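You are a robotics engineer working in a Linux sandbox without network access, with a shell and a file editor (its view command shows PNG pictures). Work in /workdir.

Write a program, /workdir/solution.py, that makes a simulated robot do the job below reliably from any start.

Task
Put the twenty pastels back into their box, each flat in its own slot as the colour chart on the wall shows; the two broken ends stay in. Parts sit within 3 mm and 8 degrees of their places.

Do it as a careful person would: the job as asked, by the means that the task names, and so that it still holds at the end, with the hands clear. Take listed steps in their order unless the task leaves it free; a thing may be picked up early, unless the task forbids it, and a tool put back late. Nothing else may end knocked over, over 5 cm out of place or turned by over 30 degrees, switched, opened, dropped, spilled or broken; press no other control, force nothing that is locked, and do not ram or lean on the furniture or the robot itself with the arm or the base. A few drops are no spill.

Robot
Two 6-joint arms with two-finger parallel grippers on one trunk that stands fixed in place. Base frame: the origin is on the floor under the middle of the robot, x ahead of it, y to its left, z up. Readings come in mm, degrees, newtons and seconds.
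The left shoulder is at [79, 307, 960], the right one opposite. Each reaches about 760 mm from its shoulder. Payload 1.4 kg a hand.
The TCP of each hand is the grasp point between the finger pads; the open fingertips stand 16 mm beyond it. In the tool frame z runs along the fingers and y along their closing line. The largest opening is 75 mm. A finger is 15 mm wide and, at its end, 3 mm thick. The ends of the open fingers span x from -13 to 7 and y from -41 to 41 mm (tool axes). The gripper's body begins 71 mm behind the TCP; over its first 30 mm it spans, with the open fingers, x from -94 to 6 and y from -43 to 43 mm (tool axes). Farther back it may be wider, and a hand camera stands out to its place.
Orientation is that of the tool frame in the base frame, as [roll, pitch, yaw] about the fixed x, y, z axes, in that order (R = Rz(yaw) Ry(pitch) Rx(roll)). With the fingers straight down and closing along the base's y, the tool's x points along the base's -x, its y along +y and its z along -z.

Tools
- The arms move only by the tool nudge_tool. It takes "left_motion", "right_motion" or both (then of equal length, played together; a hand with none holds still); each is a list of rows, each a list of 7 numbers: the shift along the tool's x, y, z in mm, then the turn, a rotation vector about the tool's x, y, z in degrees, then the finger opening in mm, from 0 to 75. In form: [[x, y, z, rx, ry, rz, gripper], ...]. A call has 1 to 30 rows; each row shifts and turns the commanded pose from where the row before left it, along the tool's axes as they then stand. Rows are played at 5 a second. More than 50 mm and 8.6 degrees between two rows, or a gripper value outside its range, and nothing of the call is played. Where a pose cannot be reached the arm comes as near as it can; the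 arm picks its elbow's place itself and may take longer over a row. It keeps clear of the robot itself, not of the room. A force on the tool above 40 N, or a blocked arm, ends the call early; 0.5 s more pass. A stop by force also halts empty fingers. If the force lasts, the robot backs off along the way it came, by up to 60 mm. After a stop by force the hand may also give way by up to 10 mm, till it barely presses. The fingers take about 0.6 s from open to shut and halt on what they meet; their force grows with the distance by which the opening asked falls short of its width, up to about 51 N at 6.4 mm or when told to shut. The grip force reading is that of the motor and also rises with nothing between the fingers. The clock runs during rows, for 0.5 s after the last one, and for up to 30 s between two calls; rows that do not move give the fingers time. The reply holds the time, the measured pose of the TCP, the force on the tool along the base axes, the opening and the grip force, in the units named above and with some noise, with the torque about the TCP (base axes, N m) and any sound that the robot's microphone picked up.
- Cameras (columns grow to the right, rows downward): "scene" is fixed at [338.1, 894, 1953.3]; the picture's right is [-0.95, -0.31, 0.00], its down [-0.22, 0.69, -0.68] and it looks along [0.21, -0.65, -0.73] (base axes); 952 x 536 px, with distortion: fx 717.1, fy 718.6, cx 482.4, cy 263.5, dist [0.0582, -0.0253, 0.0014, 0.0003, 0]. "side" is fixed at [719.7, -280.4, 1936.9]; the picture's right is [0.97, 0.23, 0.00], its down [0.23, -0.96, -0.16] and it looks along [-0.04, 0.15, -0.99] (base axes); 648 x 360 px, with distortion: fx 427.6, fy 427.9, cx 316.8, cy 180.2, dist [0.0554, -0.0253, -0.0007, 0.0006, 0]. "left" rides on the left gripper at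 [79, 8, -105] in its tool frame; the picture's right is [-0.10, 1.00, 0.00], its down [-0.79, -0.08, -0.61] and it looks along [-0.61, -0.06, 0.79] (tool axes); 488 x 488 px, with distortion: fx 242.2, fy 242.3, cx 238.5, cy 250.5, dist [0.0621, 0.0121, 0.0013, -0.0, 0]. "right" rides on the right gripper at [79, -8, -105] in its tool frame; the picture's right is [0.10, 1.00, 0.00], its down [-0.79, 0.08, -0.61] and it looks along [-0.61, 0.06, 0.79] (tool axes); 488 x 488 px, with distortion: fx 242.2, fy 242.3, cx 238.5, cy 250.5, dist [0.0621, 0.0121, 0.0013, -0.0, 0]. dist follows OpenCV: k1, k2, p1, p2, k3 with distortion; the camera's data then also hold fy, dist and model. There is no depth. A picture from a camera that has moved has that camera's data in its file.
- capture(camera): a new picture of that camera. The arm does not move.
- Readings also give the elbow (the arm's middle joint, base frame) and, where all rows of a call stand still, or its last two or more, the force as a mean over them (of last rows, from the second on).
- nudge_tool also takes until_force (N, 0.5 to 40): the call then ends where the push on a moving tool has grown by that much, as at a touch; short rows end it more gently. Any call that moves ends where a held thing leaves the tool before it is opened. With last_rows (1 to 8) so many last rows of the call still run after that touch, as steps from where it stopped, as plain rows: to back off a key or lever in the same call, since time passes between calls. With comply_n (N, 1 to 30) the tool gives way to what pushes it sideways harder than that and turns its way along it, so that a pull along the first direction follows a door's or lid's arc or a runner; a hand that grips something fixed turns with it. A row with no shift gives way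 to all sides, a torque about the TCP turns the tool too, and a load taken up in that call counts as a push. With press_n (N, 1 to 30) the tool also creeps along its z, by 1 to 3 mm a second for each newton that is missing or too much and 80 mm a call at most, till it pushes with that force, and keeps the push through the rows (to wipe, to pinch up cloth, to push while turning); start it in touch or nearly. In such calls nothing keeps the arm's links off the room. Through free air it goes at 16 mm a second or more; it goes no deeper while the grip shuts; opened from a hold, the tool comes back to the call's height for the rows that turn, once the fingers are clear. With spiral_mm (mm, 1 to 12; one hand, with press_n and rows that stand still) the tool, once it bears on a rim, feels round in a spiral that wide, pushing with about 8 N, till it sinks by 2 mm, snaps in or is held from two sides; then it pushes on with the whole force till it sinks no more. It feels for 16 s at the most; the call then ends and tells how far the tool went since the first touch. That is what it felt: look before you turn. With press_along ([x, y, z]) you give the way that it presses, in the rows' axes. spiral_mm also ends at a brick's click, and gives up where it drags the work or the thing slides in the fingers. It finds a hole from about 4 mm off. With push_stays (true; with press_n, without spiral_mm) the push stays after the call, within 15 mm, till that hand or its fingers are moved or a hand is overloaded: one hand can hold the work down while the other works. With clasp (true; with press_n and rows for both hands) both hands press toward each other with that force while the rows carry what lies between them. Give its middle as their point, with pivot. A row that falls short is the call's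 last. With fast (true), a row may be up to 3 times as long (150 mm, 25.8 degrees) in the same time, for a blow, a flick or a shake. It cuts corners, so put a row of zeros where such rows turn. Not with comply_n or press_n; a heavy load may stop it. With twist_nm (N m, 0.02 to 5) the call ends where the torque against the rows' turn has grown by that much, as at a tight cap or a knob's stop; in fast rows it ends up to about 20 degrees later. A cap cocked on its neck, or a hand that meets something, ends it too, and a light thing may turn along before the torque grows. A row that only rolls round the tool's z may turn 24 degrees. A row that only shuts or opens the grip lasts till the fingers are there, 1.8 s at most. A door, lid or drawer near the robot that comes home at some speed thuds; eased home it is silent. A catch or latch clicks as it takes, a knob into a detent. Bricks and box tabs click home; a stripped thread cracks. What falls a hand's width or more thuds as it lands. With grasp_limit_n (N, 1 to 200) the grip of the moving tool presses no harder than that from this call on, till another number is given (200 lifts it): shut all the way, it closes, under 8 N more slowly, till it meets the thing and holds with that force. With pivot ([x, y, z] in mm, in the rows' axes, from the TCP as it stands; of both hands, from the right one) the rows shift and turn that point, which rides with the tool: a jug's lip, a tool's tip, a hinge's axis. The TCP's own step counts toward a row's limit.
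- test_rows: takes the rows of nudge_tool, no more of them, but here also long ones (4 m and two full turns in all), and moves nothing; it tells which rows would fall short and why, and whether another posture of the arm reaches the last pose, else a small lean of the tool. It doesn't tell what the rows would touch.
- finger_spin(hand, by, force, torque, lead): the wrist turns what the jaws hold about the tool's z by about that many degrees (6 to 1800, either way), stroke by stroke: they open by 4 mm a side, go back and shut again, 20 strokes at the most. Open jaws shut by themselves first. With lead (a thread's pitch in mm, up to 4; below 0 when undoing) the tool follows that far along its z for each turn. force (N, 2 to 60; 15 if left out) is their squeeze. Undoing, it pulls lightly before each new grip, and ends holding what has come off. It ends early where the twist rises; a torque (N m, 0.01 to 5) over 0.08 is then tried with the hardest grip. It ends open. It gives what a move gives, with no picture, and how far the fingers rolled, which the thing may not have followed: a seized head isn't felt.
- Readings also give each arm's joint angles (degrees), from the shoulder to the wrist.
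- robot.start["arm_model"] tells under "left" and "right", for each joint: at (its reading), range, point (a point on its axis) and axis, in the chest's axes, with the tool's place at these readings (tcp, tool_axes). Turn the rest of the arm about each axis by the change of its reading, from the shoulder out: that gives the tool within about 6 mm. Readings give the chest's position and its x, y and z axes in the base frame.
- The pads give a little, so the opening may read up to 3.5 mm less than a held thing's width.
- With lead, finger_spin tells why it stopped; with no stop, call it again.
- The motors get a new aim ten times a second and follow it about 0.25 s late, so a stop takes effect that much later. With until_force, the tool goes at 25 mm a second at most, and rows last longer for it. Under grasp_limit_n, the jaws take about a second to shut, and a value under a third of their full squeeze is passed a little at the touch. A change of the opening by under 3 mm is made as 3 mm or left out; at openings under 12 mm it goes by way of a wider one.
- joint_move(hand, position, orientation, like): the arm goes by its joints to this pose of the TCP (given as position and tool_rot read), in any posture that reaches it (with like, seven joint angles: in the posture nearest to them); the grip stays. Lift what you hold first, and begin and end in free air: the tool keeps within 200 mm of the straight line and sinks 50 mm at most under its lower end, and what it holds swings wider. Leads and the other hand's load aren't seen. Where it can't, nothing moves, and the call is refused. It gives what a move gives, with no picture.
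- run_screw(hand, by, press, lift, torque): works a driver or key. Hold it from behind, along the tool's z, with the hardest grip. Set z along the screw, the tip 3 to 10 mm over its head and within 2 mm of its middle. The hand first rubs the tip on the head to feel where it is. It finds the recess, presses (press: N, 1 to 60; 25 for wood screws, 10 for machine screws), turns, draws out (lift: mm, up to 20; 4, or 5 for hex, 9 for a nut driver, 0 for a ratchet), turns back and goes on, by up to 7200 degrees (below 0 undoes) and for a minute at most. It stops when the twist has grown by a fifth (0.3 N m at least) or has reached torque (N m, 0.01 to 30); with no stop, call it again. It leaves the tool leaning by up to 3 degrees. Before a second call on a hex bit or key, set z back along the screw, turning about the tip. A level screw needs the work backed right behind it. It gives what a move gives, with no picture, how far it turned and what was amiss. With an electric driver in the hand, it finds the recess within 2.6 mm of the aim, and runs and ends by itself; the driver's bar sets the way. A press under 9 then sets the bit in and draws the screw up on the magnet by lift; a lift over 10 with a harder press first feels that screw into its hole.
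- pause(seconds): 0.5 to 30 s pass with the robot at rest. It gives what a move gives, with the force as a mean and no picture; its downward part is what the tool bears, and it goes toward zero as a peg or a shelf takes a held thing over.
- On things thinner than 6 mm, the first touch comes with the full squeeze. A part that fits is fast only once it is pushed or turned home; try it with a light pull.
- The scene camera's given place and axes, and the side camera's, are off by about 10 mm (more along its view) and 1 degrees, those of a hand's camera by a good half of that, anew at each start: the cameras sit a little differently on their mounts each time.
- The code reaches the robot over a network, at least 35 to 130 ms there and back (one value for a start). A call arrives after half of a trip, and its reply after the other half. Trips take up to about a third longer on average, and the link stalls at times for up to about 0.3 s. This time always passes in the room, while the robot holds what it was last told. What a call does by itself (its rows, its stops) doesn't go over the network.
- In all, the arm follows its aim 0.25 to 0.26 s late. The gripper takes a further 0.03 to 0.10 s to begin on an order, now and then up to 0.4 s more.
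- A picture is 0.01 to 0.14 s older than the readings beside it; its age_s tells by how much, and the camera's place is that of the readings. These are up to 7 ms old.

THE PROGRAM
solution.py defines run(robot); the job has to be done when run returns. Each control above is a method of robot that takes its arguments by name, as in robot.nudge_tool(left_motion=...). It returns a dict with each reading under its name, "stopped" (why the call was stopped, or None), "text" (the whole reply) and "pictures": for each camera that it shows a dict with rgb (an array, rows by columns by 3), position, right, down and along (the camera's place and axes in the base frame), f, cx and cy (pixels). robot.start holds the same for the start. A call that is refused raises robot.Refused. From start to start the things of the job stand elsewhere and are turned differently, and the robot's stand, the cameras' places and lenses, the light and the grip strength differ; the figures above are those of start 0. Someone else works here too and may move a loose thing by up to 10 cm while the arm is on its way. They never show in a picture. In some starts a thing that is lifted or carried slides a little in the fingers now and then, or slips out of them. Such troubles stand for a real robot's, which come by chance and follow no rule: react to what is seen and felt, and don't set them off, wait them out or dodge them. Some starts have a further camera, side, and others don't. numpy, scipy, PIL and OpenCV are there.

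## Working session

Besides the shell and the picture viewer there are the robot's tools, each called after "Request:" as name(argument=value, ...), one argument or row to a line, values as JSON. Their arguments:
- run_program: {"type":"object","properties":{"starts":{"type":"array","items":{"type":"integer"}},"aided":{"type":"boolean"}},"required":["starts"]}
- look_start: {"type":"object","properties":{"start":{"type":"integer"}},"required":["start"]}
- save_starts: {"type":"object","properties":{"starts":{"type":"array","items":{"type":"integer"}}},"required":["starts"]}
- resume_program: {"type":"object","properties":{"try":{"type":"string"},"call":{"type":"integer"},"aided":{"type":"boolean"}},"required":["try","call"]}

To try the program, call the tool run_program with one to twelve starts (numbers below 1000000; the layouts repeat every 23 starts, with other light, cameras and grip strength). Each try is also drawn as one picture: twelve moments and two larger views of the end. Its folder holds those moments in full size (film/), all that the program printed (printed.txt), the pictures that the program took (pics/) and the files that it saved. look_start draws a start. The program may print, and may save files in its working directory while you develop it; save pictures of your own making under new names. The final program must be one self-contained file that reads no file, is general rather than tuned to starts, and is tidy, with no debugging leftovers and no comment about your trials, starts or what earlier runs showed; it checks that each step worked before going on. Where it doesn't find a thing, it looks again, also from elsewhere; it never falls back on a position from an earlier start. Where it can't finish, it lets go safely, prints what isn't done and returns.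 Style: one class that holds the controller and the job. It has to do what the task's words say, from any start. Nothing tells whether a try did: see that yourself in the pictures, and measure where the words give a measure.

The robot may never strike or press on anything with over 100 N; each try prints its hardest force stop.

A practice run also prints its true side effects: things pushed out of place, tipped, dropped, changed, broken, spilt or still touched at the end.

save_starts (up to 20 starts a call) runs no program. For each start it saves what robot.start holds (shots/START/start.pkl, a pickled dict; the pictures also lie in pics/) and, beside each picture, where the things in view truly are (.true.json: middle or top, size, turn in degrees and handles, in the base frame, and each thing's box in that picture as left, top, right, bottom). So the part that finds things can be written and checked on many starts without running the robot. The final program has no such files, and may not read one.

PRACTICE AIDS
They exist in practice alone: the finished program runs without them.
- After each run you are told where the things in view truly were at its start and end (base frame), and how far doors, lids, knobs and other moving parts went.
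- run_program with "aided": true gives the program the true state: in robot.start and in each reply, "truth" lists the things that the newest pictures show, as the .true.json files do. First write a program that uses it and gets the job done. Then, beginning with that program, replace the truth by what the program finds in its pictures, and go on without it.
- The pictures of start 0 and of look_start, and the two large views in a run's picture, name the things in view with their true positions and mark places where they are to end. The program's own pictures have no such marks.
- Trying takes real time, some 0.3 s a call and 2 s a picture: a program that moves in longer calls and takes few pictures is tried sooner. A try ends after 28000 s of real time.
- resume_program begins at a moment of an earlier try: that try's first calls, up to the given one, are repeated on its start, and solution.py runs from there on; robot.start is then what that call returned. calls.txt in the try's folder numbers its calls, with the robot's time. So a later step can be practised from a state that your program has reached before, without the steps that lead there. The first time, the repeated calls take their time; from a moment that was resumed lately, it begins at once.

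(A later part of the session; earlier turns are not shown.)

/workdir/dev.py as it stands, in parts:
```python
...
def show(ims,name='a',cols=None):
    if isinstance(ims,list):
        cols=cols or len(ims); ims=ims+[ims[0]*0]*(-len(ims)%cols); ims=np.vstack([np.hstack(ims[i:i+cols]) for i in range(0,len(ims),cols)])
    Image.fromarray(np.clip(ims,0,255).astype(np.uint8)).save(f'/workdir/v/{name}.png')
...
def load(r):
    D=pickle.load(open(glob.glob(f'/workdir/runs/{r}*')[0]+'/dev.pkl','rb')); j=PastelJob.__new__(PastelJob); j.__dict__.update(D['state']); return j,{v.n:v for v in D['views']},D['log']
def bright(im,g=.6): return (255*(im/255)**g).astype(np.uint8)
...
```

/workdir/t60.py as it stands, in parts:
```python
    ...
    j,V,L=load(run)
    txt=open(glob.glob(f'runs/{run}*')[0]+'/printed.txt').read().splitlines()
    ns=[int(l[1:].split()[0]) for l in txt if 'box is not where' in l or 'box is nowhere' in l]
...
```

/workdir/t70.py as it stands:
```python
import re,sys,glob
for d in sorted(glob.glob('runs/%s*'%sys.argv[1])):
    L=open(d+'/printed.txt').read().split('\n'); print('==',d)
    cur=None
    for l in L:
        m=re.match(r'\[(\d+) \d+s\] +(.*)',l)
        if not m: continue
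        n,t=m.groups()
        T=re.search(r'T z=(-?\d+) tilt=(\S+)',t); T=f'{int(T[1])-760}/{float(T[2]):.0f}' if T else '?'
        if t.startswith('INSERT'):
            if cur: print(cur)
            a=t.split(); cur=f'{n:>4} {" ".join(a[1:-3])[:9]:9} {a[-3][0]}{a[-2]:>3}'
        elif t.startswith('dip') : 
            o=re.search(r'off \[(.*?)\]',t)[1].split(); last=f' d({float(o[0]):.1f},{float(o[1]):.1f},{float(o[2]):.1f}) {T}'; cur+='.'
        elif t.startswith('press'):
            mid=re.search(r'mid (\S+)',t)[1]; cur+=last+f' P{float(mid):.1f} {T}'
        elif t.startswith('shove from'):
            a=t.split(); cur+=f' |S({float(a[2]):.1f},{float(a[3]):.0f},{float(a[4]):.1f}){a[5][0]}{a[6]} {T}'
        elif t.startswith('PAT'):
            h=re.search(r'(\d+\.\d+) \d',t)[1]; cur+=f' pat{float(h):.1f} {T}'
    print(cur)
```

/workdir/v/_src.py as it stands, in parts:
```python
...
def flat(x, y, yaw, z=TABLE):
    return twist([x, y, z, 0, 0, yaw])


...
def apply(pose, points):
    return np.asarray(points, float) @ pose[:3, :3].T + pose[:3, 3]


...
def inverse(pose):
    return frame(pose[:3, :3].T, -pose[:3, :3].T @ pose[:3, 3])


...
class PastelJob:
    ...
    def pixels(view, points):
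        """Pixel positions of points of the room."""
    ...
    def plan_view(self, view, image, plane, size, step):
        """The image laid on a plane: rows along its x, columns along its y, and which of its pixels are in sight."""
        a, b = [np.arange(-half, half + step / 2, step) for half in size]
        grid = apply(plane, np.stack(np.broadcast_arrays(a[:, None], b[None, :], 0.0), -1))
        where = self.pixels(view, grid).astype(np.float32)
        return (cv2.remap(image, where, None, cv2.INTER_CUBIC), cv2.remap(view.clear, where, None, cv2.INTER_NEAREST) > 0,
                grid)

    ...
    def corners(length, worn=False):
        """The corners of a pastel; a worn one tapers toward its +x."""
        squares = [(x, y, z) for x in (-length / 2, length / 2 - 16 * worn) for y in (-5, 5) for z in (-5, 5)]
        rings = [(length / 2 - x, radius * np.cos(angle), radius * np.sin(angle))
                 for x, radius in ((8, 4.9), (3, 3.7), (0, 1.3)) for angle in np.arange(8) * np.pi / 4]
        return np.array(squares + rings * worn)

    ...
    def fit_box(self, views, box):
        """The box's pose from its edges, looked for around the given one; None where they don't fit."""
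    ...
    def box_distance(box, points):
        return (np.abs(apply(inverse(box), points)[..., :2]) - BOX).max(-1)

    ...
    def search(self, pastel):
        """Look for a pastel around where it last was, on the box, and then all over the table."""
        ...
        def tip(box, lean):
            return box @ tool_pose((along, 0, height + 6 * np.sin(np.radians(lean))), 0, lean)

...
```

```bash
cd /workdir; tail -2 runs/020_start118/calls.txt | cut -c1-150; tail -2 runs/020_start121/calls.txt | cut -c1-150;  tail -1 runs/020_start119/calls.txt | cut -c1-150; tail -3 runs/020_start118/printed.txt | cut -c1-200
```

```text
1021 1715.5 s nudge_tool
1022 1715.6 s capture
907 1493.8 s nudge_tool
908 1493.9 s capture
1150 1899.1 s nudge_tool
[1014 1701s] box [-5.29 3.16] -0.24 0.59 0.84 drift [5.62 7.21] 0.57
[1015 1703s]    dip off [-1.17 0.41 -3.26] mid 21.85 rot [-0.00 0.04 0.11] w 9.00 33.40 T z=782 tilt=9
[1016 1705s]    press off [-0.78 -0.36 -7.61] mid 17.46 rot [0.09 0.06 0.11] w 9.00 33.00 T z=779 tilt=9
```

```bash
cd /workdir; cat > t71.py <<'E'
import re,sys,glob
import numpy as np
R=[]
for d in sorted(glob.glob('runs/%s*'%sys.argv[1])):
    for l in open(d+'/printed.txt'):
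        m=re.match(r'\[(\d+) \d+s\] +(.*)',l)
        if not m: continue
        n,t=m.groups()
        T=re.search(r'T z=(-?\d+) tilt=(\S+)',t); T=(int(T[1])-760,float(T[2])) if T else None
        vec=lambda k:[float(x) for x in re.search(k+r' \[(.*?)\]',t)[1].split()]
        if t.startswith('INSERT'): a=t.split(); name=" ".join(a[1:-3])[:9]; hand=a[-3][0]+a[-2]; first=True
        elif t.startswith('dip'): dip=(vec('off'),vec('rot'),T)
        elif t.startswith('press'): pr=(vec('off'),vec('rot'),T,float(t.split(' w ')[1].split()[1]),n)
        elif t.startswith('shove from') and first:
            first=False
            if T: R.append((T[0]>18,d[-3:],name,hand,dip,pr,T))
for r in sorted(R,key=lambda r:(r[0],r[1])):
    b,d,name,hand,dip,pr,T=r
    if b or len(sys.argv)>2: print(d,pr[4],f'{name:9} {hand:3}',f'dip x{dip[0][0]:5.1f} roll{dip[1][1]:5.1f} yaw{dip[1][2]:5.1f} | press x{pr[0][0]:5.1f} y{pr[0][1]:5.1f} roll{pr[1][1]:5.1f} yaw{pr[1][2]:5.1f} g{pr[3]:.0f}',pr[2],T)
for b in (False,True):
    A=np.array([[r[4][0][0],r[4][1][1],r[4][1][2],r[5][0][0],r[5][0][1],r[5][1][1],r[5][1][2]] for r in R if r[0]==b]); print(b,len(A),A.mean(0).round(2),A.std(0).round(2))
E
python3 t71.py 020
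```

```text
118 221 red       r0  dip x -1.0 roll  0.2 yaw  0.0 | press x -0.9 y -1.5 roll -0.1 yaw -0.0 g34 (19, 9.0) (20, 0.0)
118 471 teal      r0  dip x  0.8 roll  0.0 yaw  0.1 | press x  1.2 y -1.4 roll -0.1 yaw  0.1 g34 (18, 9.0) (20, 0.0)
118 689 royal blu r0  dip x -0.9 roll -0.2 yaw  0.0 | press x -0.6 y  0.7 roll -0.3 yaw -0.1 g35 (19, 9.0) (20, 29.0)
118 823 sky blue  r0  dip x  0.6 roll -0.0 yaw  0.0 | press x  1.1 y -0.7 roll -0.2 yaw  0.0 g35 (19, 10.0) (20, 0.0)
118 955 navy blue l8  dip x -0.2 roll -0.1 yaw -0.2 | press x  0.0 y -0.3 roll -0.1 yaw -0.2 g34 (18, 8.0) (20, 0.0)
118 989 umber     l8  dip x  0.8 roll -0.2 yaw  0.0 | press x  1.0 y -1.5 roll -0.3 yaw  0.1 g33 (19, 10.0) (20, 11.0)
119 345 red       r0  dip x -0.3 roll  0.1 yaw  0.0 | press x -0.3 y -0.8 roll -0.1 yaw -0.0 g34 (19, 9.0) (20, 0.0)
119 477 sky blue  r0  dip x -0.0 roll -0.1 yaw  0.0 | press x  0.7 y -0.8 roll -0.1 yaw  0.0 g36 (19, 9.0) (20, 25.0)
119 550 magenta   r28 dip x -1.0 roll  0.8 yaw -0.1 | press x -0.9 y -2.1 roll  0.9 yaw -0.3 g34 (18, 9.0) (20, 0.0)
119 671 violet    r0  dip x -1.1 roll  0.5 yaw -0.2 | press x -1.0 y -2.1 roll  0.2 yaw -0.2 g35 (18, 10.0) (20, 0.0)
119 778 navy blue l0  dip x  0.2 roll -0.2 yaw  0.2 | press x  0.8 y  1.3 roll -0.2 yaw  0.3 g38 (19, 10.0) (20, 25.0)
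120 695 umber     l0  dip x -0.1 roll -0.0 yaw  0.1 | press x  0.3 y  1.9 roll -0.2 yaw  0.1 g33 (18, 9.0) (20, 29.0)
121 467 violet    r0  dip x -0.8 roll  0.2 yaw -0.1 | press x -0.9 y -1.9 roll  0.1 yaw -0.2 g32 (19, 10.0) (20, 36.0)
121 681 dark brow r0  dip x -0.5 roll  0.6 yaw  0.0 | press x -0.2 y -1.1 roll  0.5 yaw -0.1 g15 (20, 1.0) (20, 29.0)
121 853 dark gree l22 dip x -1.1 roll -0.0 yaw -0.1 | press x -0.2 y -1.8 roll -0.3 yaw -0.2 g15 (19, 10.0) (20, 0.0)
122 182 magenta   r0  dip x -1.2 roll  0.2 yaw -0.0 | press x -1.5 y -1.6 roll  0.2 yaw -0.0 g32 (19, 10.0) (20, 34.0)
122 353 navy blue r0  dip x  0.9 roll -0.1 yaw  0.1 | press x  1.6 y -0.6 roll -0.2 yaw  0.1 g32 (19, 9.0) (20, 31.0)
122 477 violet    r22 dip x -0.6 roll -0.1 yaw -0.1 | press x -0.5 y -1.2 roll -0.1 yaw -0.1 g16 (18, 10.0) (20, 31.0)
122 567 teal      r0  dip x -0.5 roll  0.0 yaw -0.1 | press x -0.5 y -0.1 roll -0.1 yaw -0.1 g33 (18, 9.0) (20, 27.0)
122 1007 dark grey l15 dip x -1.0 roll  0.1 yaw  0.1 | press x -0.2 y  1.8 roll  0.0 yaw  0.2 g14 (18, 9.0) (20, 34.0)
123 898 light gre l0  dip x  0.2 roll -0.4 yaw -0.3 | press x  1.0 y -0.6 roll -0.6 yaw -0.4 g16 (18, 9.0) (20, 28.0)
False 62 [-0.04 -0.04 -0.01 -0.01 -0.19 -0.11 -0.03] [0.54 0.2  0.13 0.72 1.1  0.25 0.15]
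True 21 [-0.33  0.06 -0.02  0.   -0.68 -0.06 -0.06] [0.69 0.28 0.12 0.85 1.19 0.3  0.15]
```

```bash
cd /workdir; cat dev.py; cat t66.py; cat mk.py; cat x4.py x7.py; sed -n 1,60p p2_calib.py
```

```text
import pickle,sys,time,glob,os
from PIL import Image
def source():
    parts=sorted(glob.glob('/workdir/p[0-9]*_*.py')); s=open(parts[0]).read()
    s=s.replace("\n\n\ndef turn(vector)","\n"+open('/workdir/consts.py').read()+"\n\ndef turn(vector)",1)
    return s+''.join(open(p).read() for p in parts[1:])
open('/workdir/v/_src.py','w').write(source()); exec(compile(source(),'/workdir/v/_src.py','exec'))
np.set_printoptions(suppress=True,linewidth=220,formatter={'float':lambda x:f'{x:6.2f}'})
def oldlog(path):
    L=pickle.load(open(path+'/log.pkl','rb')); j=PastelJob.__new__(PastelJob); j.robot=Record(start=L[0][2]); j.arms=[j.make_arm(h) for h in HANDS]
    import kin
    V=[]; last=L[0][2]; C=None; A={h:kin.Arm(last,h) for h in HANDS}
    for n,k,r in L:
        if 'left_position' in r: last=r; C=k.get('C')
        for a in j.arms:
            if n=='capture' and a.hand in r['pictures']:
                q=j.refine_joints(a,j.read_joints(a,last),j.picture_pose(r['pictures'][a.hand])@inverse(a.mount)); qc=np.degrees(A[a.hand].ik(C[a.hand],np.radians(q))[0]); sl=np.tanh((q-qc)/.3)
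                V.append(Record(arm=a,q=q,qc=qc,slack=sl,rgb=r['pictures'][a.hand]['rgb'],pose=j.camera_pose(a,q),truth=r.get('truth'),width=last[a.hand+'_gripper_width']))
    for a in j.arms:
        j.find_fingers(a,[v for v in V if v.arm is a and v.width>70][:12])
    for v in V: v.clear=j.clear_mask(v.arm,v.width); v.pose=j.camera_pose(v.arm,v.q,v.slack)
    return j,V
def show(ims,name='a',cols=None):
    if isinstance(ims,list):
        cols=cols or len(ims); ims=ims+[ims[0]*0]*(-len(ims)%cols); ims=np.vstack([np.hstack(ims[i:i+cols]) for i in range(0,len(ims),cols)])
    Image.fromarray(np.clip(ims,0,255).astype(np.uint8)).save(f'/workdir/v/{name}.png')
RUNS=[f'runs/007_start{s}' for s in range(101,109)]+['runs/006_start0','runs/006_start35']
def truth_of(V):
    T={}
    for v in V:
        for t in v.truth or []: T[t['name'].replace(' pastel','')]=t
    return T
def calibrated(r):
    if not os.path.exists(r+'/cal.pkl'):
        j,V=oldlog(r); W=j.calibrate([v for v in V if v.width>70][:24]); pickle.dump((j.arms,W,j.dbg),open(r+'/cal.pkl','wb'))
    j=PastelJob.__new__(PastelJob); j.arms,W,j.dbg=pickle.load(open(r+'/cal.pkl','rb')); return j,W
def prep(j,W):
    for a in j.arms:
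        a.wood=np.array([.39,.56]); U=[v for v in W if v.arm is a]
        a.wood=np.median([j.wood_tone(v)[:2] for v in U],0)
        for v in U: v.tones=None
def similarity(A,B):
    M,_=cv2.estimateAffinePartial2D(np.float32(A),np.float32(B),method=cv2.LMEDS); return M
def outline(im,j,v,pose,L,z=1,col=(255,255,255),off=(0,0)):
    c=(j.pixels(v,apply(pose,j.corners(L)))+.5-off)*z-.5; cv2.polylines(im,[np.round(cv2.convexHull(c.astype(np.float32))*16).astype(np.int32)],True,col,1,cv2.LINE_AA,4); return tuple(c.max(0).astype(int))
def mkp(j): j.pastels=[Record(name=n,colour=np.array(c),length=L,slot=np.array([x,y],float),slot_length=sl,home=False,pose=None) for n,c,L,x,y,sl in CHART]
def load(r):
    D=pickle.load(open(glob.glob(f'/workdir/runs/{r}*')[0]+'/dev.pkl','rb')); j=PastelJob.__new__(PastelJob); j.__dict__.update(D['state']); return j,{v.n:v for v in D['views']},D['log']
def bright(im,g=.6): return (255*(im/255)**g).astype(np.uint8)
def trace(j,L):
    C={}; Q={}; out=[]
    for n,name,k,r in L:
        if name=='joint_move': C[k['hand']]=frame(Rotation.from_euler('xyz',k['orientation'],degrees=True).as_matrix(),k['position'])
        for a in j.arms:
            rows=k.get(a.hand+'_motion')
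            if rows:
                A=[j.ideal_joints(a,C[a.hand])]
                for row in rows: C[a.hand]=C[a.hand]@twist(row[:6]); A.append(j.ideal_joints(a,C[a.hand]))
                out.append(Record(n=n,arm=a,aims=np.array(A),q0=Q[a.hand],q=j.ideal_joints(a,j.read_pose(a,r)),r=r))
            if a.hand+'_position' in r and name!='capture': Q[a.hand]=j.ideal_joints(a,j.read_pose(a,r))
    return out
from dev import *
j,V,L=load(sys.argv[1]); names=sys.argv[2].replace('_',' ').split(','); ims=[]
for n in map(int,sys.argv[3:]):
    v=V[n]; print(n,[(t['name'][:-7],t['centre'],t['yaw'],t['tilt']) for t in v.truth or [] if t['name'][:-7] in names])
    im=bright(v.rgb,.7)[30:330,60:430].copy(); cv2.putText(im,str(n),(5,15),0,.5,(255,255,255)); ims.append(cv2.resize(im,None,fx=1.25,fy=1.25))
show(ims,cols=3)
import sys,pickle,base64,zlib
from dev import source
s=source()+open('harness.py').read()+open(sys.argv[1]).read()
R=None
if len(sys.argv)>2:
    n=int(sys.argv[3]); R=(n,base64.b64encode(zlib.compress(pickle.load(open(sys.argv[2]+'/dev.pkl','rb'))['marks'][n])).decode())
s+=f'\nRESUME={R!r}\n'; compile(s,'s','exec'); open('solution.py','w').write(s)

def experiment(j): j.run()

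LIMIT=300
def experiment(j):
    for a in j.arms: j.jump(a,a.q); j.play(a,[a.q],grasp_limit_n=200)
    j.fill_box()
    # ------------------------------------------------------------------ camera geometry

    @staticmethod
    def pixels(view, points):
        """Pixel positions of points of the room."""
        local = (np.asarray(points, float) - view.pose[:3, 3]) @ view.pose[:3, :3]
        n = np.clip(local[..., :2] / np.maximum(local[..., 2:], 1.0), -3, 3)
        k1, k2, p1, p2, _ = view.arm.dist
        x, y = n[..., 0], n[..., 1]
        r2 = x * x + y * y
        gain = 1 + k1 * np.minimum(r2, 2.5) + k2 * np.minimum(r2, 2.5) ** 2
        bent = np.stack([x * gain + 2 * p1 * x * y + p2 * (r2 + 2 * x * x),
                         y * gain + 2 * p2 * x * y + p1 * (r2 + 2 * y * y)], -1)
        return bent * view.arm.focal + view.arm.centre

    @staticmethod
    def rays(arm, pixels):
        """Directions, in the camera's axes, of the rays through these pixels."""
        bent = (np.asarray(pixels, float).reshape(-1, 1, 2) - arm.centre) / arm.focal
        n = cv2.undistortPoints(bent, np.eye(3), arm.dist)[:, 0]
        return np.c_[n, np.ones(len(n))]

    @staticmethod
    def hits(pose, rays, height):
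        """Where rays from a camera at this pose meet the level plane of that height."""
        way = rays @ pose[:3, :3].T
        return pose[:3, 3] + way * ((height - pose[2, 3]) / np.minimum(way[:, 2], -1e-3))[:, None]

    def plan_view(self, view, image, plane, size, step):
        """The image laid on a plane: rows along its x, columns along its y, and which of its pixels are in sight."""
        a, b = [np.arange(-half, half + step / 2, step) for half in size]
        grid = apply(plane, np.stack(np.broadcast_arrays(a[:, None], b[None, :], 0.0), -1))
        where = self.pixels(view, grid).astype(np.float32)
        return (cv2.remap(image, where, None, cv2.INTER_CUBIC), cv2.remap(view.clear, where, None, cv2.INTER_NEAREST) > 0,
                grid)

    # ------------------------------------------------------------------ calibration

    def wood_features(self, view):
        """Marks in the table's grain: their rays, rough places and descriptors."""
        step, half = 0.8, 280
        plane = flat(*view.pose[:2, 3], 0)
        image, clear, _ = self.plan_view(view, view.rgb, plane, (half, half), step)
        image = image.astype(np.float32)
        wood = (clear & (image[..., 0] > 1.4 * image[..., 2]) & (image[..., 0] > 55)).astype(np.float32)
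        level = np.log(image[..., :2].sum(2) + 10) * wood
        fine, broad = [cv2.GaussianBlur(level, (0, 0), s) / (cv2.GaussianBlur(wood, (0, 0), s) + 1e-3) for s in (0.9, 8)]
        grain = np.clip(128 + 900 * (fine - broad) * wood, 0, 255).astype(np.uint8)
        marks, descriptors = cv2.SIFT_create(1500, contrastThreshold=0.02, edgeThreshold=15).detectAndCompute(
            grain, cv2.erode(wood.astype(np.uint8), np.ones((11, 11))))
        if len(marks) < 20:
            return None
        places = apply(plane, [((m.pt[1] - 0.25) * step - half, (m.pt[0] - 0.25) * step - half, 0) for m in marks])
        return Record(rays=apply(inverse(view.pose), places), places=places[:, :2], descriptors=descriptors)

    @staticmethod
    def match_features(a, b, gate):
        near = ((a.places[:, None] - b.places[None]) ** 2).sum(2) < gate ** 2
        found = cv2.BFMatcher().knnMatch(a.descriptors, b.descriptors, 2, near.astype(np.uint8))
        pairs = np.array([(m[0].queryIdx, m[0].trainIdx) for m in found
```

```bash
cd /workdir; cat > t72.py <<'E'
from dev import *
import re
# rectified crops of the shove-pose view, on the plane z=25 (top of a pastel lying on the foam), with slot outline
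ims=[]
for run in sys.argv[1:]:
    j,V,L=load(run); name=None; k=0
    for l in open(glob.glob(f'runs/{run}*')[0]+'/printed.txt'):
        m=re.match(r'\[(\d+) \d+s\] +(.*)',l)
        if not m: continue
        n,t=int(m[1]),m[2]
        if t.startswith('INSERT'): a=t.split(); name=" ".join(a[1:-3]); first=True
        if t.startswith('shove from') and first:
            first=False; T=re.search(r'T z=(\d+)',t)
            if not T or int(T[1])<778: continue
            v=V[max(x for x in V if x<n)]; p=next(p for p in j.pastels if p.name==name)
            for q,h in zip(j.pastels,v.homes): q.home=h
            box=j.fit_box([v],v.box)
            im,_,_=j.plan_view(v,v.rgb,box@flat(*p.slot,180,25),(22,42),.2); im=bright(im,.6).copy()
            cv2.rectangle(im,(int(210-p.slot_length*2.5),83),(int(210+p.slot_length*2.5),137),(255,255,255),1)
            tr=[t for t in v.truth if t['name']==name+' pastel'][0]
            cv2.putText(im,f"{run[-3:]} {v.n} {name} z{tr['centre'][2]-760} t{tr['tilt']} {'L' if p.slot[1]>0 else 'R'}",(5,15),0,.5,(255,255,255)); ims.append(im)
show(ims,cols=3)
E
python3 t72.py 020_start119 020_start120 020_start122 020_start123
```

```text
(no output)
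```

View /workdir/v/a.png

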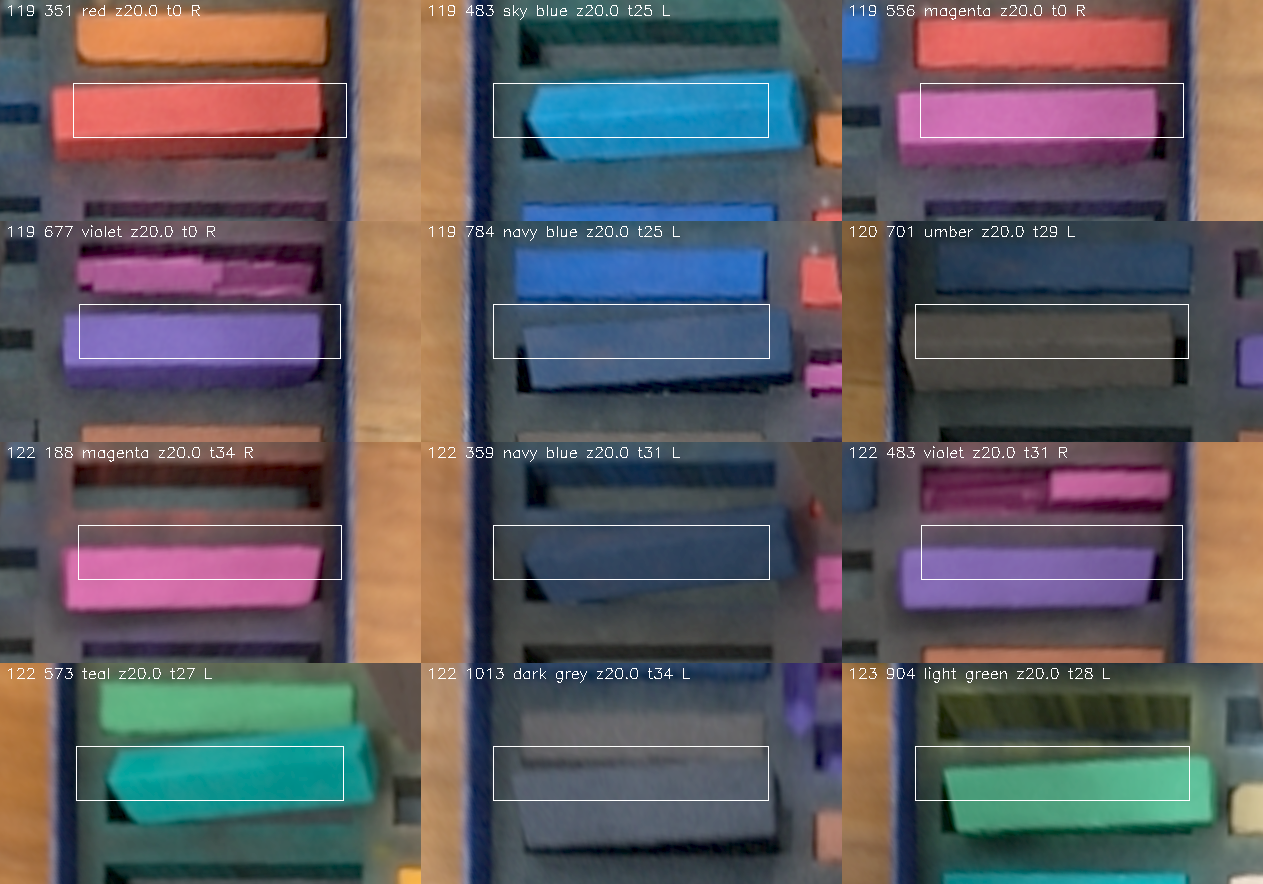

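```bash
cd /workdir; cat t67.py; sed -n 60,163p p2_calib.py; ls -l --time-style=full-iso runs/020_start119/ | cut -c30-; free -m
```

```text
from dev import *
j,V,L=load(sys.argv[1]); ims=[]
for n,v in V.items():
    if not v.held or height_of(v.tip)>24 or j.box_distance(v.box,v.tip[:3,3])>0: continue
    p=j.pastels[v.held[0]]
    for q,h in zip(j.pastels,v.homes): q.home=h
    b=j.fit_box([v],v.box)
    if b is None: print(n,'nofit'); continue
    P=inverse(b)@v.tip@v.held[1]; e=apply(P,[(s*p.size/2,0,-5) for s in(-1,1)]); e=e[np.argsort(e[:,2])]
    t=[t for t in v.truth if t['name']==p.name+' pastel']
    print(n,p.name,v.arm.hand,'yaw %.0f'%yaw_of(inverse(b)@v.tip),'low end',e[0]-(*p.slot,0),'high x %.2f'%(e[1,0]-p.slot[0]),t and (t[0]['centre'][2],t[0]['tilt']),'box moved',apply(inverse(v.box),b[:3,3]))
    if n in map(int,sys.argv[2:]):
        im=cv2.resize(bright(v.rgb,.55)[120:300,170:310],None,fx=3,fy=3,interpolation=cv2.INTER_CUBIC); im2=im.copy(); outline(im2,j,v,v.tip@v.held[1],p.size,3,off=(170,120)); ims+=[im2]
show(ims,cols=4)
        pairs = np.array([(m[0].queryIdx, m[0].trainIdx) for m in found
                          if len(m) == 2 and m[0].distance < 0.8 * m[1].distance])
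        if len(pairs) < 12:
            return None
        mapping, good = cv2.findHomography(a.places[pairs[:, 0]], b.places[pairs[:, 1]], cv2.RANSAC, 1.5)
        if mapping is None or good.sum() < 10:
            return None
        pairs = pairs[good[:, 0] > 0]
        return pairs[np.linspace(0, len(pairs) - 1, min(len(pairs), 60)).astype(int)]

    def align_views(self, views):
        """Move the cameras till all views agree on where the marks of the grain lie; gives each view's mark count."""
        marks = [self.wood_features(view) for view in views]
        owner, rays = [], []
        for i, a in enumerate(marks):
            for j, b in enumerate(marks[:i]):
                pairs = self.match_features(a, b, 90) if a and b else None
                if pairs is not None:
                    owner += [(i, j)] * len(pairs)
                    rays += list(np.stack([a.rays[pairs[:, 0]], b.rays[pairs[:, 1]]], 1))
        if not owner:
            return np.zeros(len(views))
        owner, rays = np.array(owner), np.array(rays)

        def mismatch(shifts, extra):
            poses = np.array([view.pose @ twist(shift) for view, shift in zip(views, shifts)])[owner]
            poses = poses @ np.array([twist(extra[:6]), twist(extra[6:])])
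            way = np.einsum('nkij,nkj->nki', poses[..., :3, :3], rays)
            way *= (TABLE - poses[..., 2:3, 3]) / way[..., 2:]
            spots = poses[..., :2, 3] + way[..., :2]
            return (spots[:, 0] - spots[:, 1]) * 240 / np.linalg.norm(way, axis=2).mean(1)[:, None]

        shifts = np.zeros((len(views), 6))
        stiffness = np.tile([0.05, 0.05, 0.05, 0.2, 0.2, 0.2], len(views)) ** 2
        columns = (owner[:, :, None] * 6 + np.arange(6)).reshape(-1, 12)
        for width in (30, 15, 6, 3, 1.5, 1, 0.7, 0.7, 0.7, 0.7):
            misfit = mismatch(shifts, np.zeros(12))
            slope = np.stack([(mismatch(shifts, step) - misfit) / 1e-3 for step in 1e-3 * np.eye(12)], 2)
            weight = 1 / (1 + (misfit ** 2).sum(1) / width ** 2)
            normal, push = np.diag(stiffness), stiffness * shifts.ravel()
            np.add.at(normal, (columns[:, :, None], columns[:, None]), np.einsum('n,nai,naj->nij', weight, slope, slope))
            np.add.at(push, columns, np.einsum('n,nai,na->ni', weight, slope, misfit))
            shifts -= np.linalg.solve(normal, push).reshape(-1, 6)
        for view, shift in zip(views, shifts):
            view.pose = view.pose @ twist(shift)
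        return np.bincount(owner[weight > 0.3].ravel(), minlength=len(views))

    def calibrate(self, views):
        """Fit each arm's errors to the aligned views; gives the views that could be aligned."""
        views = [view for view, count in zip(views, self.align_views(views)) if count >= 60]
        middle = np.array([450, 0, TABLE])

        def scaled(pose, percent):
            return frame(pose[:3, :3], middle + (pose[:3, 3] - middle) * (1 + percent / 100))

        def misfit(x):
            errors = dict(zip(HANDS, x[1:].reshape(2, -1)))
            gaps = [self.gap(self.camera_pose(view.arm, view.q, view.slack, errors[view.arm.hand]),
                             scaled(view.pose, x[0])) / VIEW_SPREAD for view in views]
            return np.ravel(gaps), np.r_[x[0] / 5, ((x[1:].reshape(2, -1) - ERROR_MEAN) / ERROR_SPREAD).ravel()]

        x = fit(misfit, np.r_[0, ERROR_MEAN, ERROR_MEAN], [100, 20, 5, 3, 3], 5)
        for arm, errors in zip(self.arms, x[1:].reshape(2, -1)):
            arm.errors = errors
        self.dbg = x[0], misfit(x)[0].reshape(-1, 6) * VIEW_SPREAD
        for view in views:
            view.pose = scaled(view.pose, x[0])
        return views

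    def find_fingers(self, arm, views):
        """From pictures with the fingers wide open: where the camera sits, going by their tips."""
        level = np.mean([(view.rgb[..., 0] / 255.0) ** GAMMA for view in views], 0).astype(np.float32)
        level = cv2.GaussianBlur(level, (0, 0), 0.7)
        seen = level > 0.3 * np.median(level[:180])
        seen[:170], seen[340:] = True, False
        _, parts = cv2.connectedComponents((~seen).astype(np.uint8))
        hidden = parts == parts[-1, 0]
        tips = []
        for first, last in ((120, 240), (240, 360)):
            rows, columns = np.nonzero(hidden[:300, first:last])
            row, column = rows.min(), int(round(columns[rows <= rows.min() + 1].mean())) + first
            patch = cv2.resize(level[row - 6:row + 7, column - 8:column + 9], None, fx=10, fy=10,
                               interpolation=cv2.INTER_CUBIC)
            rows, columns = np.nonzero(patch < (np.median(patch[:40]) + patch.min()) / 2)
            tips.append((column - 8.45 + columns[rows < rows.min() + 15].mean() / 10, row - 6.45 + rows.min() / 10))
        a, b = self.rays(arm, tips)
        axes = inverse(arm.mount)[:3, :3]
        normal = np.cross(a, b) / np.linalg.norm(np.cross(a, b))
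        across = axes[:, 1] - normal * (normal @ axes[:, 1])
        depths = np.linalg.lstsq(np.c_[-a, b], TIP_SPAN * across, rcond=None)[0]
        axes = turn(np.cross(axes[:, 1], across)) @ axes
        arm.eye = frame(position=TIP_CORNER) @ inverse(frame(axes, (depths[0] * a + depths[1] * b) / 2))

    def clear_mask(self, arm, opening):
        """The pixels that the gripper doesn't hide at this opening."""
        view = Record(arm=arm, pose=arm.eye)
        parts = [(piece + (0, opening / 2, 0)) * (1, side, 1) for piece in FINGER for side in (-1, 1)]
        parts.append([(x, y, -78) for x in (7, -90) for y in (-55, 55)])
        hidden = np.zeros(arm.size, np.uint8)
        for part in parts:
            cv2.fillConvexPoly(hidden, cv2.convexHull(np.int32(np.round(self.pixels(view, part)))), 1)
        hidden[int(0.72 * len(hidden)):] = 1
        return cv2.erode(1 - hidden, np.ones((5, 5)), borderValue=0)


26358 1970-01-01 00:00:00.000000000 +0000 calls.txt
70639 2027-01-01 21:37:43.431004425 +0000 dev.pkl
 4096 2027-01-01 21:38:36.518917093 +0000 film
49723 1970-01-01 00:00:00.000000000 +0000 film.png
20480 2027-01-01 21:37:40.561522902 +0000 pics
22429 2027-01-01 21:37:43.431004425 +0000 printed.txt
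78108 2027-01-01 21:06:23.943729612 +0000 solution.py
               total        used        free      shared  buff/cache   available
Mem:            3984         365        2758          13        1087        3618
Swap:              0           0           0
```

```bash
cd /workdir
cat > t73.py <<'E'
from dev import *
j,V,L=load(sys.argv[1]); ims=[]
for n,v in V.items():
    if not v.held or j.box_distance(v.box,v.tip[:3,3])>0: continue
    p=j.pastels[v.held[0]]
    if len(ims)<12 and (not ims or last!=p.name):
        last=p.name
        im=cv2.resize(bright(v.rgb,.6)[150:320,185:295],None,fx=3,fy=3,interpolation=cv2.INTER_CUBIC); 
        c=(j.pixels(v,apply(v.tip@v.held[1],j.corners(p.size)))+.5-(185,150))*3-.5
        for q in c: cv2.circle(im,tuple(np.round(q).astype(int)),2,(255,255,255),-1)
        cv2.putText(im,f"{n} {p.name} {v.arm.hand[0]}",(5,15),0,.5,(255,255,255)); ims.append(im)
show(ims[:8],cols=4)
E
python3 t73.py 020_start122
```

```text
(no output)
```

View /workdir/v/a.png

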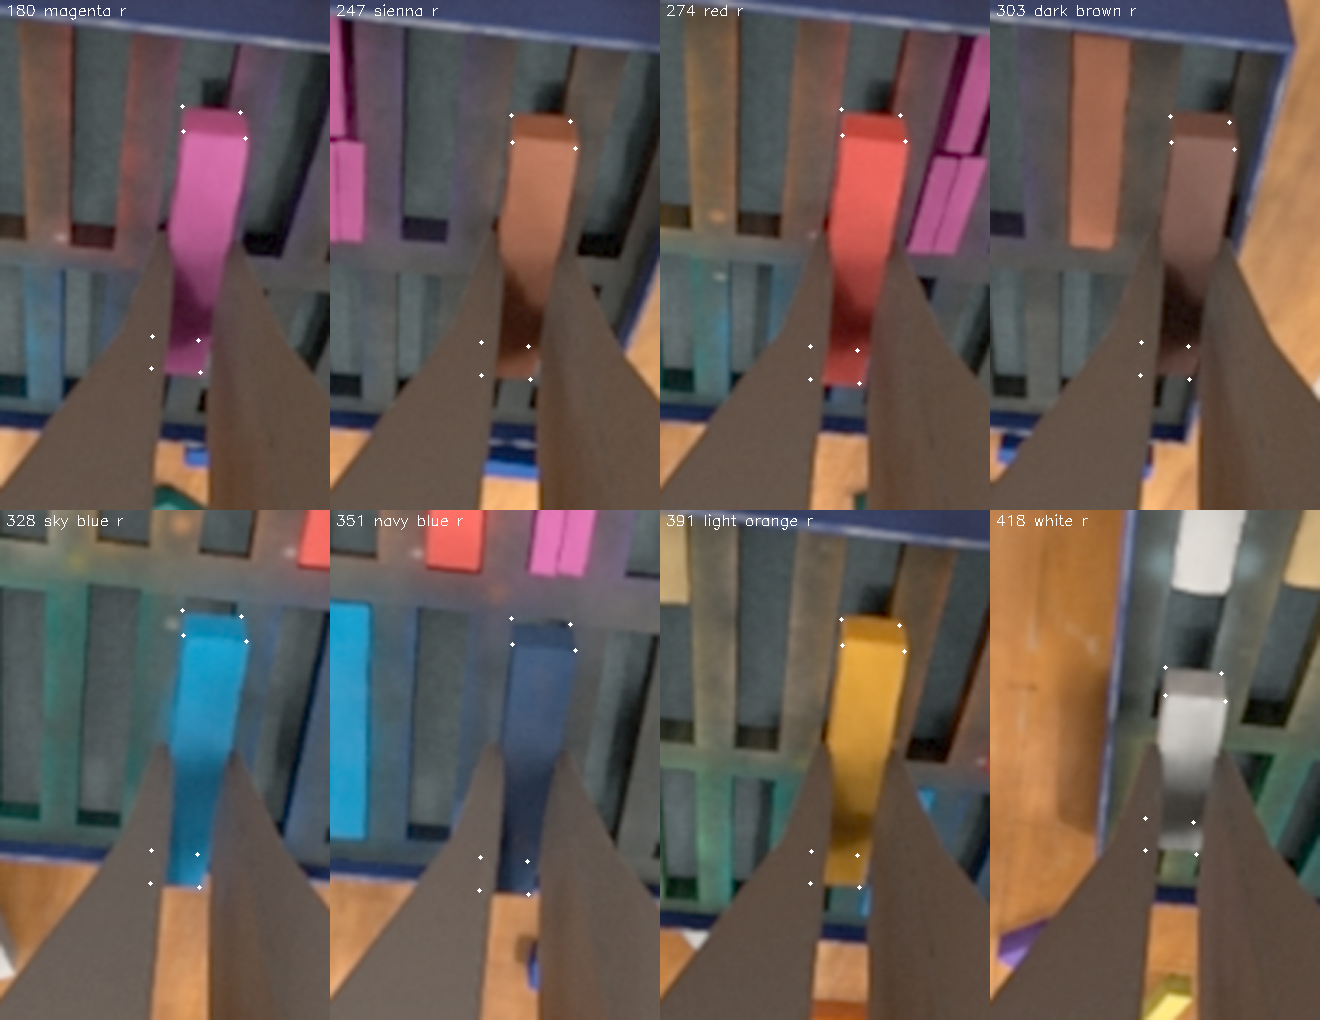

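```bash
cd /workdir; cat > t74.py <<'E'
from dev import *
for run in sys.argv[1:]:
  j,V,L=load(run); R={'left':[],'right':[]}
  for n,v in V.items():
    if not v.held or j.box_distance(v.box,v.tip[:3,3])>0: continue
    p=j.pastels[v.held[0]]
    if p.colour[2]<-0.3 or p.size<45: continue
    P=v.tip@v.held[1]; s=np.sign((inverse(P)@v.pose)[0,3]); light=((v.rgb/255.)**2.2).sum(2)
    offs=np.arange(-2.5,2.51,.05); out=[]
    for xs in (np.arange(17,22.1,.5),np.arange(10,15.1,.5)):
        e=[]
        for side in (-1,1):
            pts=np.array([[(s*x,side*(5+o),5) for x in xs] for o in offs]); w=j.pixels(v,apply(P,pts))
            prof=map_coordinates(light,w[...,::-1].T,order=3).mean(0); g=-gaussian_filter1d(prof,4,order=1); e.append(offs[g.argmax()])
        ty=np.sign(v.held[1][1,1]); out+=[(e[1]-e[0])/2*ty,e[0]+e[1]]
    R[v.arm.hand].append(out)
  for h,r in R.items():
    if r: print(run,h,len(r),'off20,w20,off12,w12',np.median(r,0),np.std(r,0))
E
python3 t74.py 020_start119 020_start120 020_start122 020_start123; python3 t70.py 020_start120;  python3 t70.py 020_start123
```

```text
020_start119 left 2 off20,w20,off12,w12 [ -0.31   0.22  -0.26   0.22] [  0.29   0.02   0.16   0.77]
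020_start119 right 9 off20,w20,off12,w12 [  0.20  -0.10   0.15   0.10] [  0.22   0.54   0.14   0.45]
020_start120 left 6 off20,w20,off12,w12 [ -0.16   0.37  -0.20   0.40] [  0.10   0.18   0.18   0.30]
020_start120 right 4 off20,w20,off12,w12 [  0.46   0.05   0.47   0.02] [  0.05   0.07   0.04   0.02]
020_start122 right 9 off20,w20,off12,w12 [  0.42   0.15   0.25   0.25] [  0.22   0.42   0.28   1.09]
020_start123 left 8 off20,w20,off12,w12 [ -0.02   0.05  -0.19  -0.05] [  0.04   0.19   0.07   0.19]
020_start123 right 4 off20,w20,off12,w12 [  0.05  -0.08   0.05  -0.08] [  0.05   0.07   0.04   0.10]
== runs/020_start120
 161 sky blue  l  0.. d(0.5,0.0,-2.1) 24/10 P15.4 16/11 |S(0.9,16,3.7)l0 16/11 pat15.7 11/0
 186 violet    l  0. d(0.6,-0.6,-1.9) 24/10 P16.6 18/10 |S(-0.2,16,3.0)l0 16/11 pat15.6 11/0
 210 red       l  8. d(0.4,-0.7,-2.5) 23/9 P15.1 16/10 |S(-0.1,16,2.7)l0 16/10 pat15.5 11/0
 233 yellow    l  0. d(0.2,-0.4,-2.4) 24/10 P14.9 16/10 |S(1.6,18,5.6)l18 16/10 pat15.6 11/0
 259 dark gree l  0. d(-0.7,0.8,-1.8) 24/10 P17.5 19/10 |S(0.3,17,5.0)l0 16/10 pat15.4 11/0
 282 navy blue l  0. d(-0.9,0.9,-1.4) 23/10 P17.7 18/8 |S(0.7,17,3.6)l0 16/11 pat15.6 11/0
 314 black     l  8. d(-1.1,1.0,-3.4) 25/11 P18.6 23/7 |S(0.7,16,3.6)l0 17/55 pat18.1 17/55 |S(-0.2,16,3.3)l0 17/55 pat18.0 17/56
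 388 sienna    r  0. d(0.4,0.9,-2.7) 23/10 P15.4 16/11 |S(-1.3,14,-0.0)r0 16/11 pat15.2 11/0
 411 royal blu r 15. d(0.3,-0.3,-4.4) 21/9 P14.6 16/11 |S(1.2,16,4.8)r6 16/11 pat15.3 11/0
 434 peach     r  0. d(0.3,-0.6,-1.7) ? P16.5 ? |S(3.5,16,7.5)r18 ? pat17.6 ? |S(3.6,16,7.6)r18 ? pat18.1 ?
 484 light gre l  8. d(0.4,0.4,-1.5) 24/9 P16.7 18/9 |S(2.7,17,6.8)l12 16/11 pat15.5 11/0
 618 dark brow r  0. d(0.5,-0.3,-1.5) 24/10 P17.6 19/10 |S(0.0,16,4.4)r0 16/11 pat15.2 11/0
 641 dark oran r  0. d(-0.4,-0.6,-2.9) 23/10 P14.7 16/10 |S(2.3,16,5.7)r6 16/11 pat16.1 11/0
 666 teal      l  0. d(-0.0,0.9,-2.4) 24/10 P14.7 16/10 |S(2.5,16,7.0)l6 16/10 pat15.5 11/0
 689 umber     l  0. d(-0.1,1.5,-2.7) 24/9 P16.4 18/9 |S(0.4,15,3.7)l0 20/29 pat20.4 20/0 |S(0.8,16,3.5)l0 20/0 pat20.1 20/0
 732 magenta   l  8.. d(0.3,-0.7,-2.0) 24/10 P14.6 16/11 |S(0.2,16,3.2)l0 16/11 pat14.9 11/0
 763 ochre     r 15. d(0.2,0.8,-1.4) ? P14.6 ? |S(3.7,17,7.2)r18 ? pat15.6 ?
 790 white     r  8. d(-0.1,-0.5,-1.3) ? P21.6 ?
 818 light ora r  0. d(-0.4,-0.4,-2.0) ? P17.1 ? |S(4.0,17,3.5)r6 ? pat14.5 ?
 941 white     r  8. d(-0.4,2.9,-2.9) ? P17.4 ? |S(2.3,15,5.9)r24 ? pat19.2 ? |S(2.5,18,7.0)r24 ? pat17.2 ?
1069 umber     l  0.. d(0.5,1.0,-1.7) 24/10 P15.7 18/7 |S(0.5,15,3.2)l0 17/11 pat15.4 11/0
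== runs/020_start123
 180 violet    l  8. d(-0.6,-1.3,-1.9) 22/10 P16.4 16/11 |S(-0.5,15,3.0)l0 16/11 pat15.7 11/0
 205 dark oran l 15. d(-0.6,-1.6,-1.6) 23/9 P15.9 16/10 |S(1.2,15,3.6)l6 16/10 pat15.7 11/0
 228 ochre     l 28. d(-0.8,0.4,-2.9) ? P16.2 ? |S(2.8,16,6.2)l18 ? pat15.8 ?
 251 magenta   l  8. d(-0.4,-1.1,-3.1) 21/10 P16.4 17/10 |S(0.8,17,3.2)l0 16/11 pat15.5 11/0
 275 dark gree l  0.. d(-0.3,1.3,-1.8) 23/9 P17.1 18/8 |S(1.8,16,5.3)l6 16/10 pat15.2 11/0
 302 dark grey l  0. d(-0.8,-1.0,-2.9) 21/10 P17.4 17/11 |S(0.5,16,3.6)l0 17/11 pat15.2 11/0
 325 sky blue  l  0. d(-0.4,0.1,-2.4) 22/9 P16.8 17/10 |S(0.3,16,2.6)l0 16/11 pat15.4 11/0
 348 umber     l  0. d(-0.5,0.2,-2.0) 23/9 P18.0 18/9 |S(-0.3,16,3.5)l0 16/11 pat15.1 11/0
 374 yellow    l  0... d(0.1,-1.9,-0.3) 25/10 P19.4 21/3. d(0.6,-0.7,-1.4) 25/2 P19.4 21/2
 403 black     l  0. d(-0.3,0.5,-2.9) 22/11 P15.1 15/11 |S(0.5,18,4.2)l0 11/0 pat15.4 11/0
 442 teal      r 28... d(-0.3,-1.3,-3.3) 23/10 P15.1 16/11 |S(2.8,15,6.1)r18 16/11 pat14.9 11/0
 469 light ora r  0. d(-1.0,-0.4,-2.6) ? P16.0 ? |S(2.2,16,4.3)r12 ? pat15.2 ?
 492 red       r  0. d(-0.6,0.4,-3.3) 22/9 P16.4 17/10 |S(0.3,17,2.4)r0 16/11 pat15.0 11/0
 515 white     r  0. d(-0.9,-0.4,-1.3) ? P17.5 ? |S(1.6,17,6.4)r24 ? pat20.1 ? |S(1.7,16,5.0)r24 ? pat20.5 ?
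 566 navy blue r  8. d(0.2,-0.5,-1.8) 23/9 P15.7 16/10 |S(0.8,15,3.3)r0 16/11 pat14.7 11/0
 591 royal blu r  8. d(1.1,1.2,-0.1) 25/9 P17.7 18/9 |S(-0.9,16,3.5)r0 17/50 pat18.6 17/49 |S(1.0,16,4.6)r0 17/49 pat18.4 17/48
 725 sienna    r  0. d(-0.9,-1.0,-2.6) 23/10 P15.4 16/10 |S(0.7,15,2.8)r0 16/10 pat14.9 11/0
 748 peach     r  0.. d(-0.5,-0.6,-5.0) ? P15.6 ? |S(0.5,16,2.5)r12 ? pat15.8 ?
 773 dark brow r  0. d(-0.5,-0.2,-1.9) 24/10 P15.8 17/10 |S(0.2,16,3.8)r0 16/11 pat14.9 11/0
 892 light gre l  0. d(0.2,-0.8,-0.2) 26/10 P17.7 18/9 |S(2.1,18,7.2)l12 20/28 pat17.0 17/38
 915 yellow    l  0.. d(-0.1,0.1,-0.9) 24/9 P15.3 16/10 |S(3.2,19,9.4)l18 16/10 pat15.3 11/0
1033 white     r  8
1145 white     r  8
```

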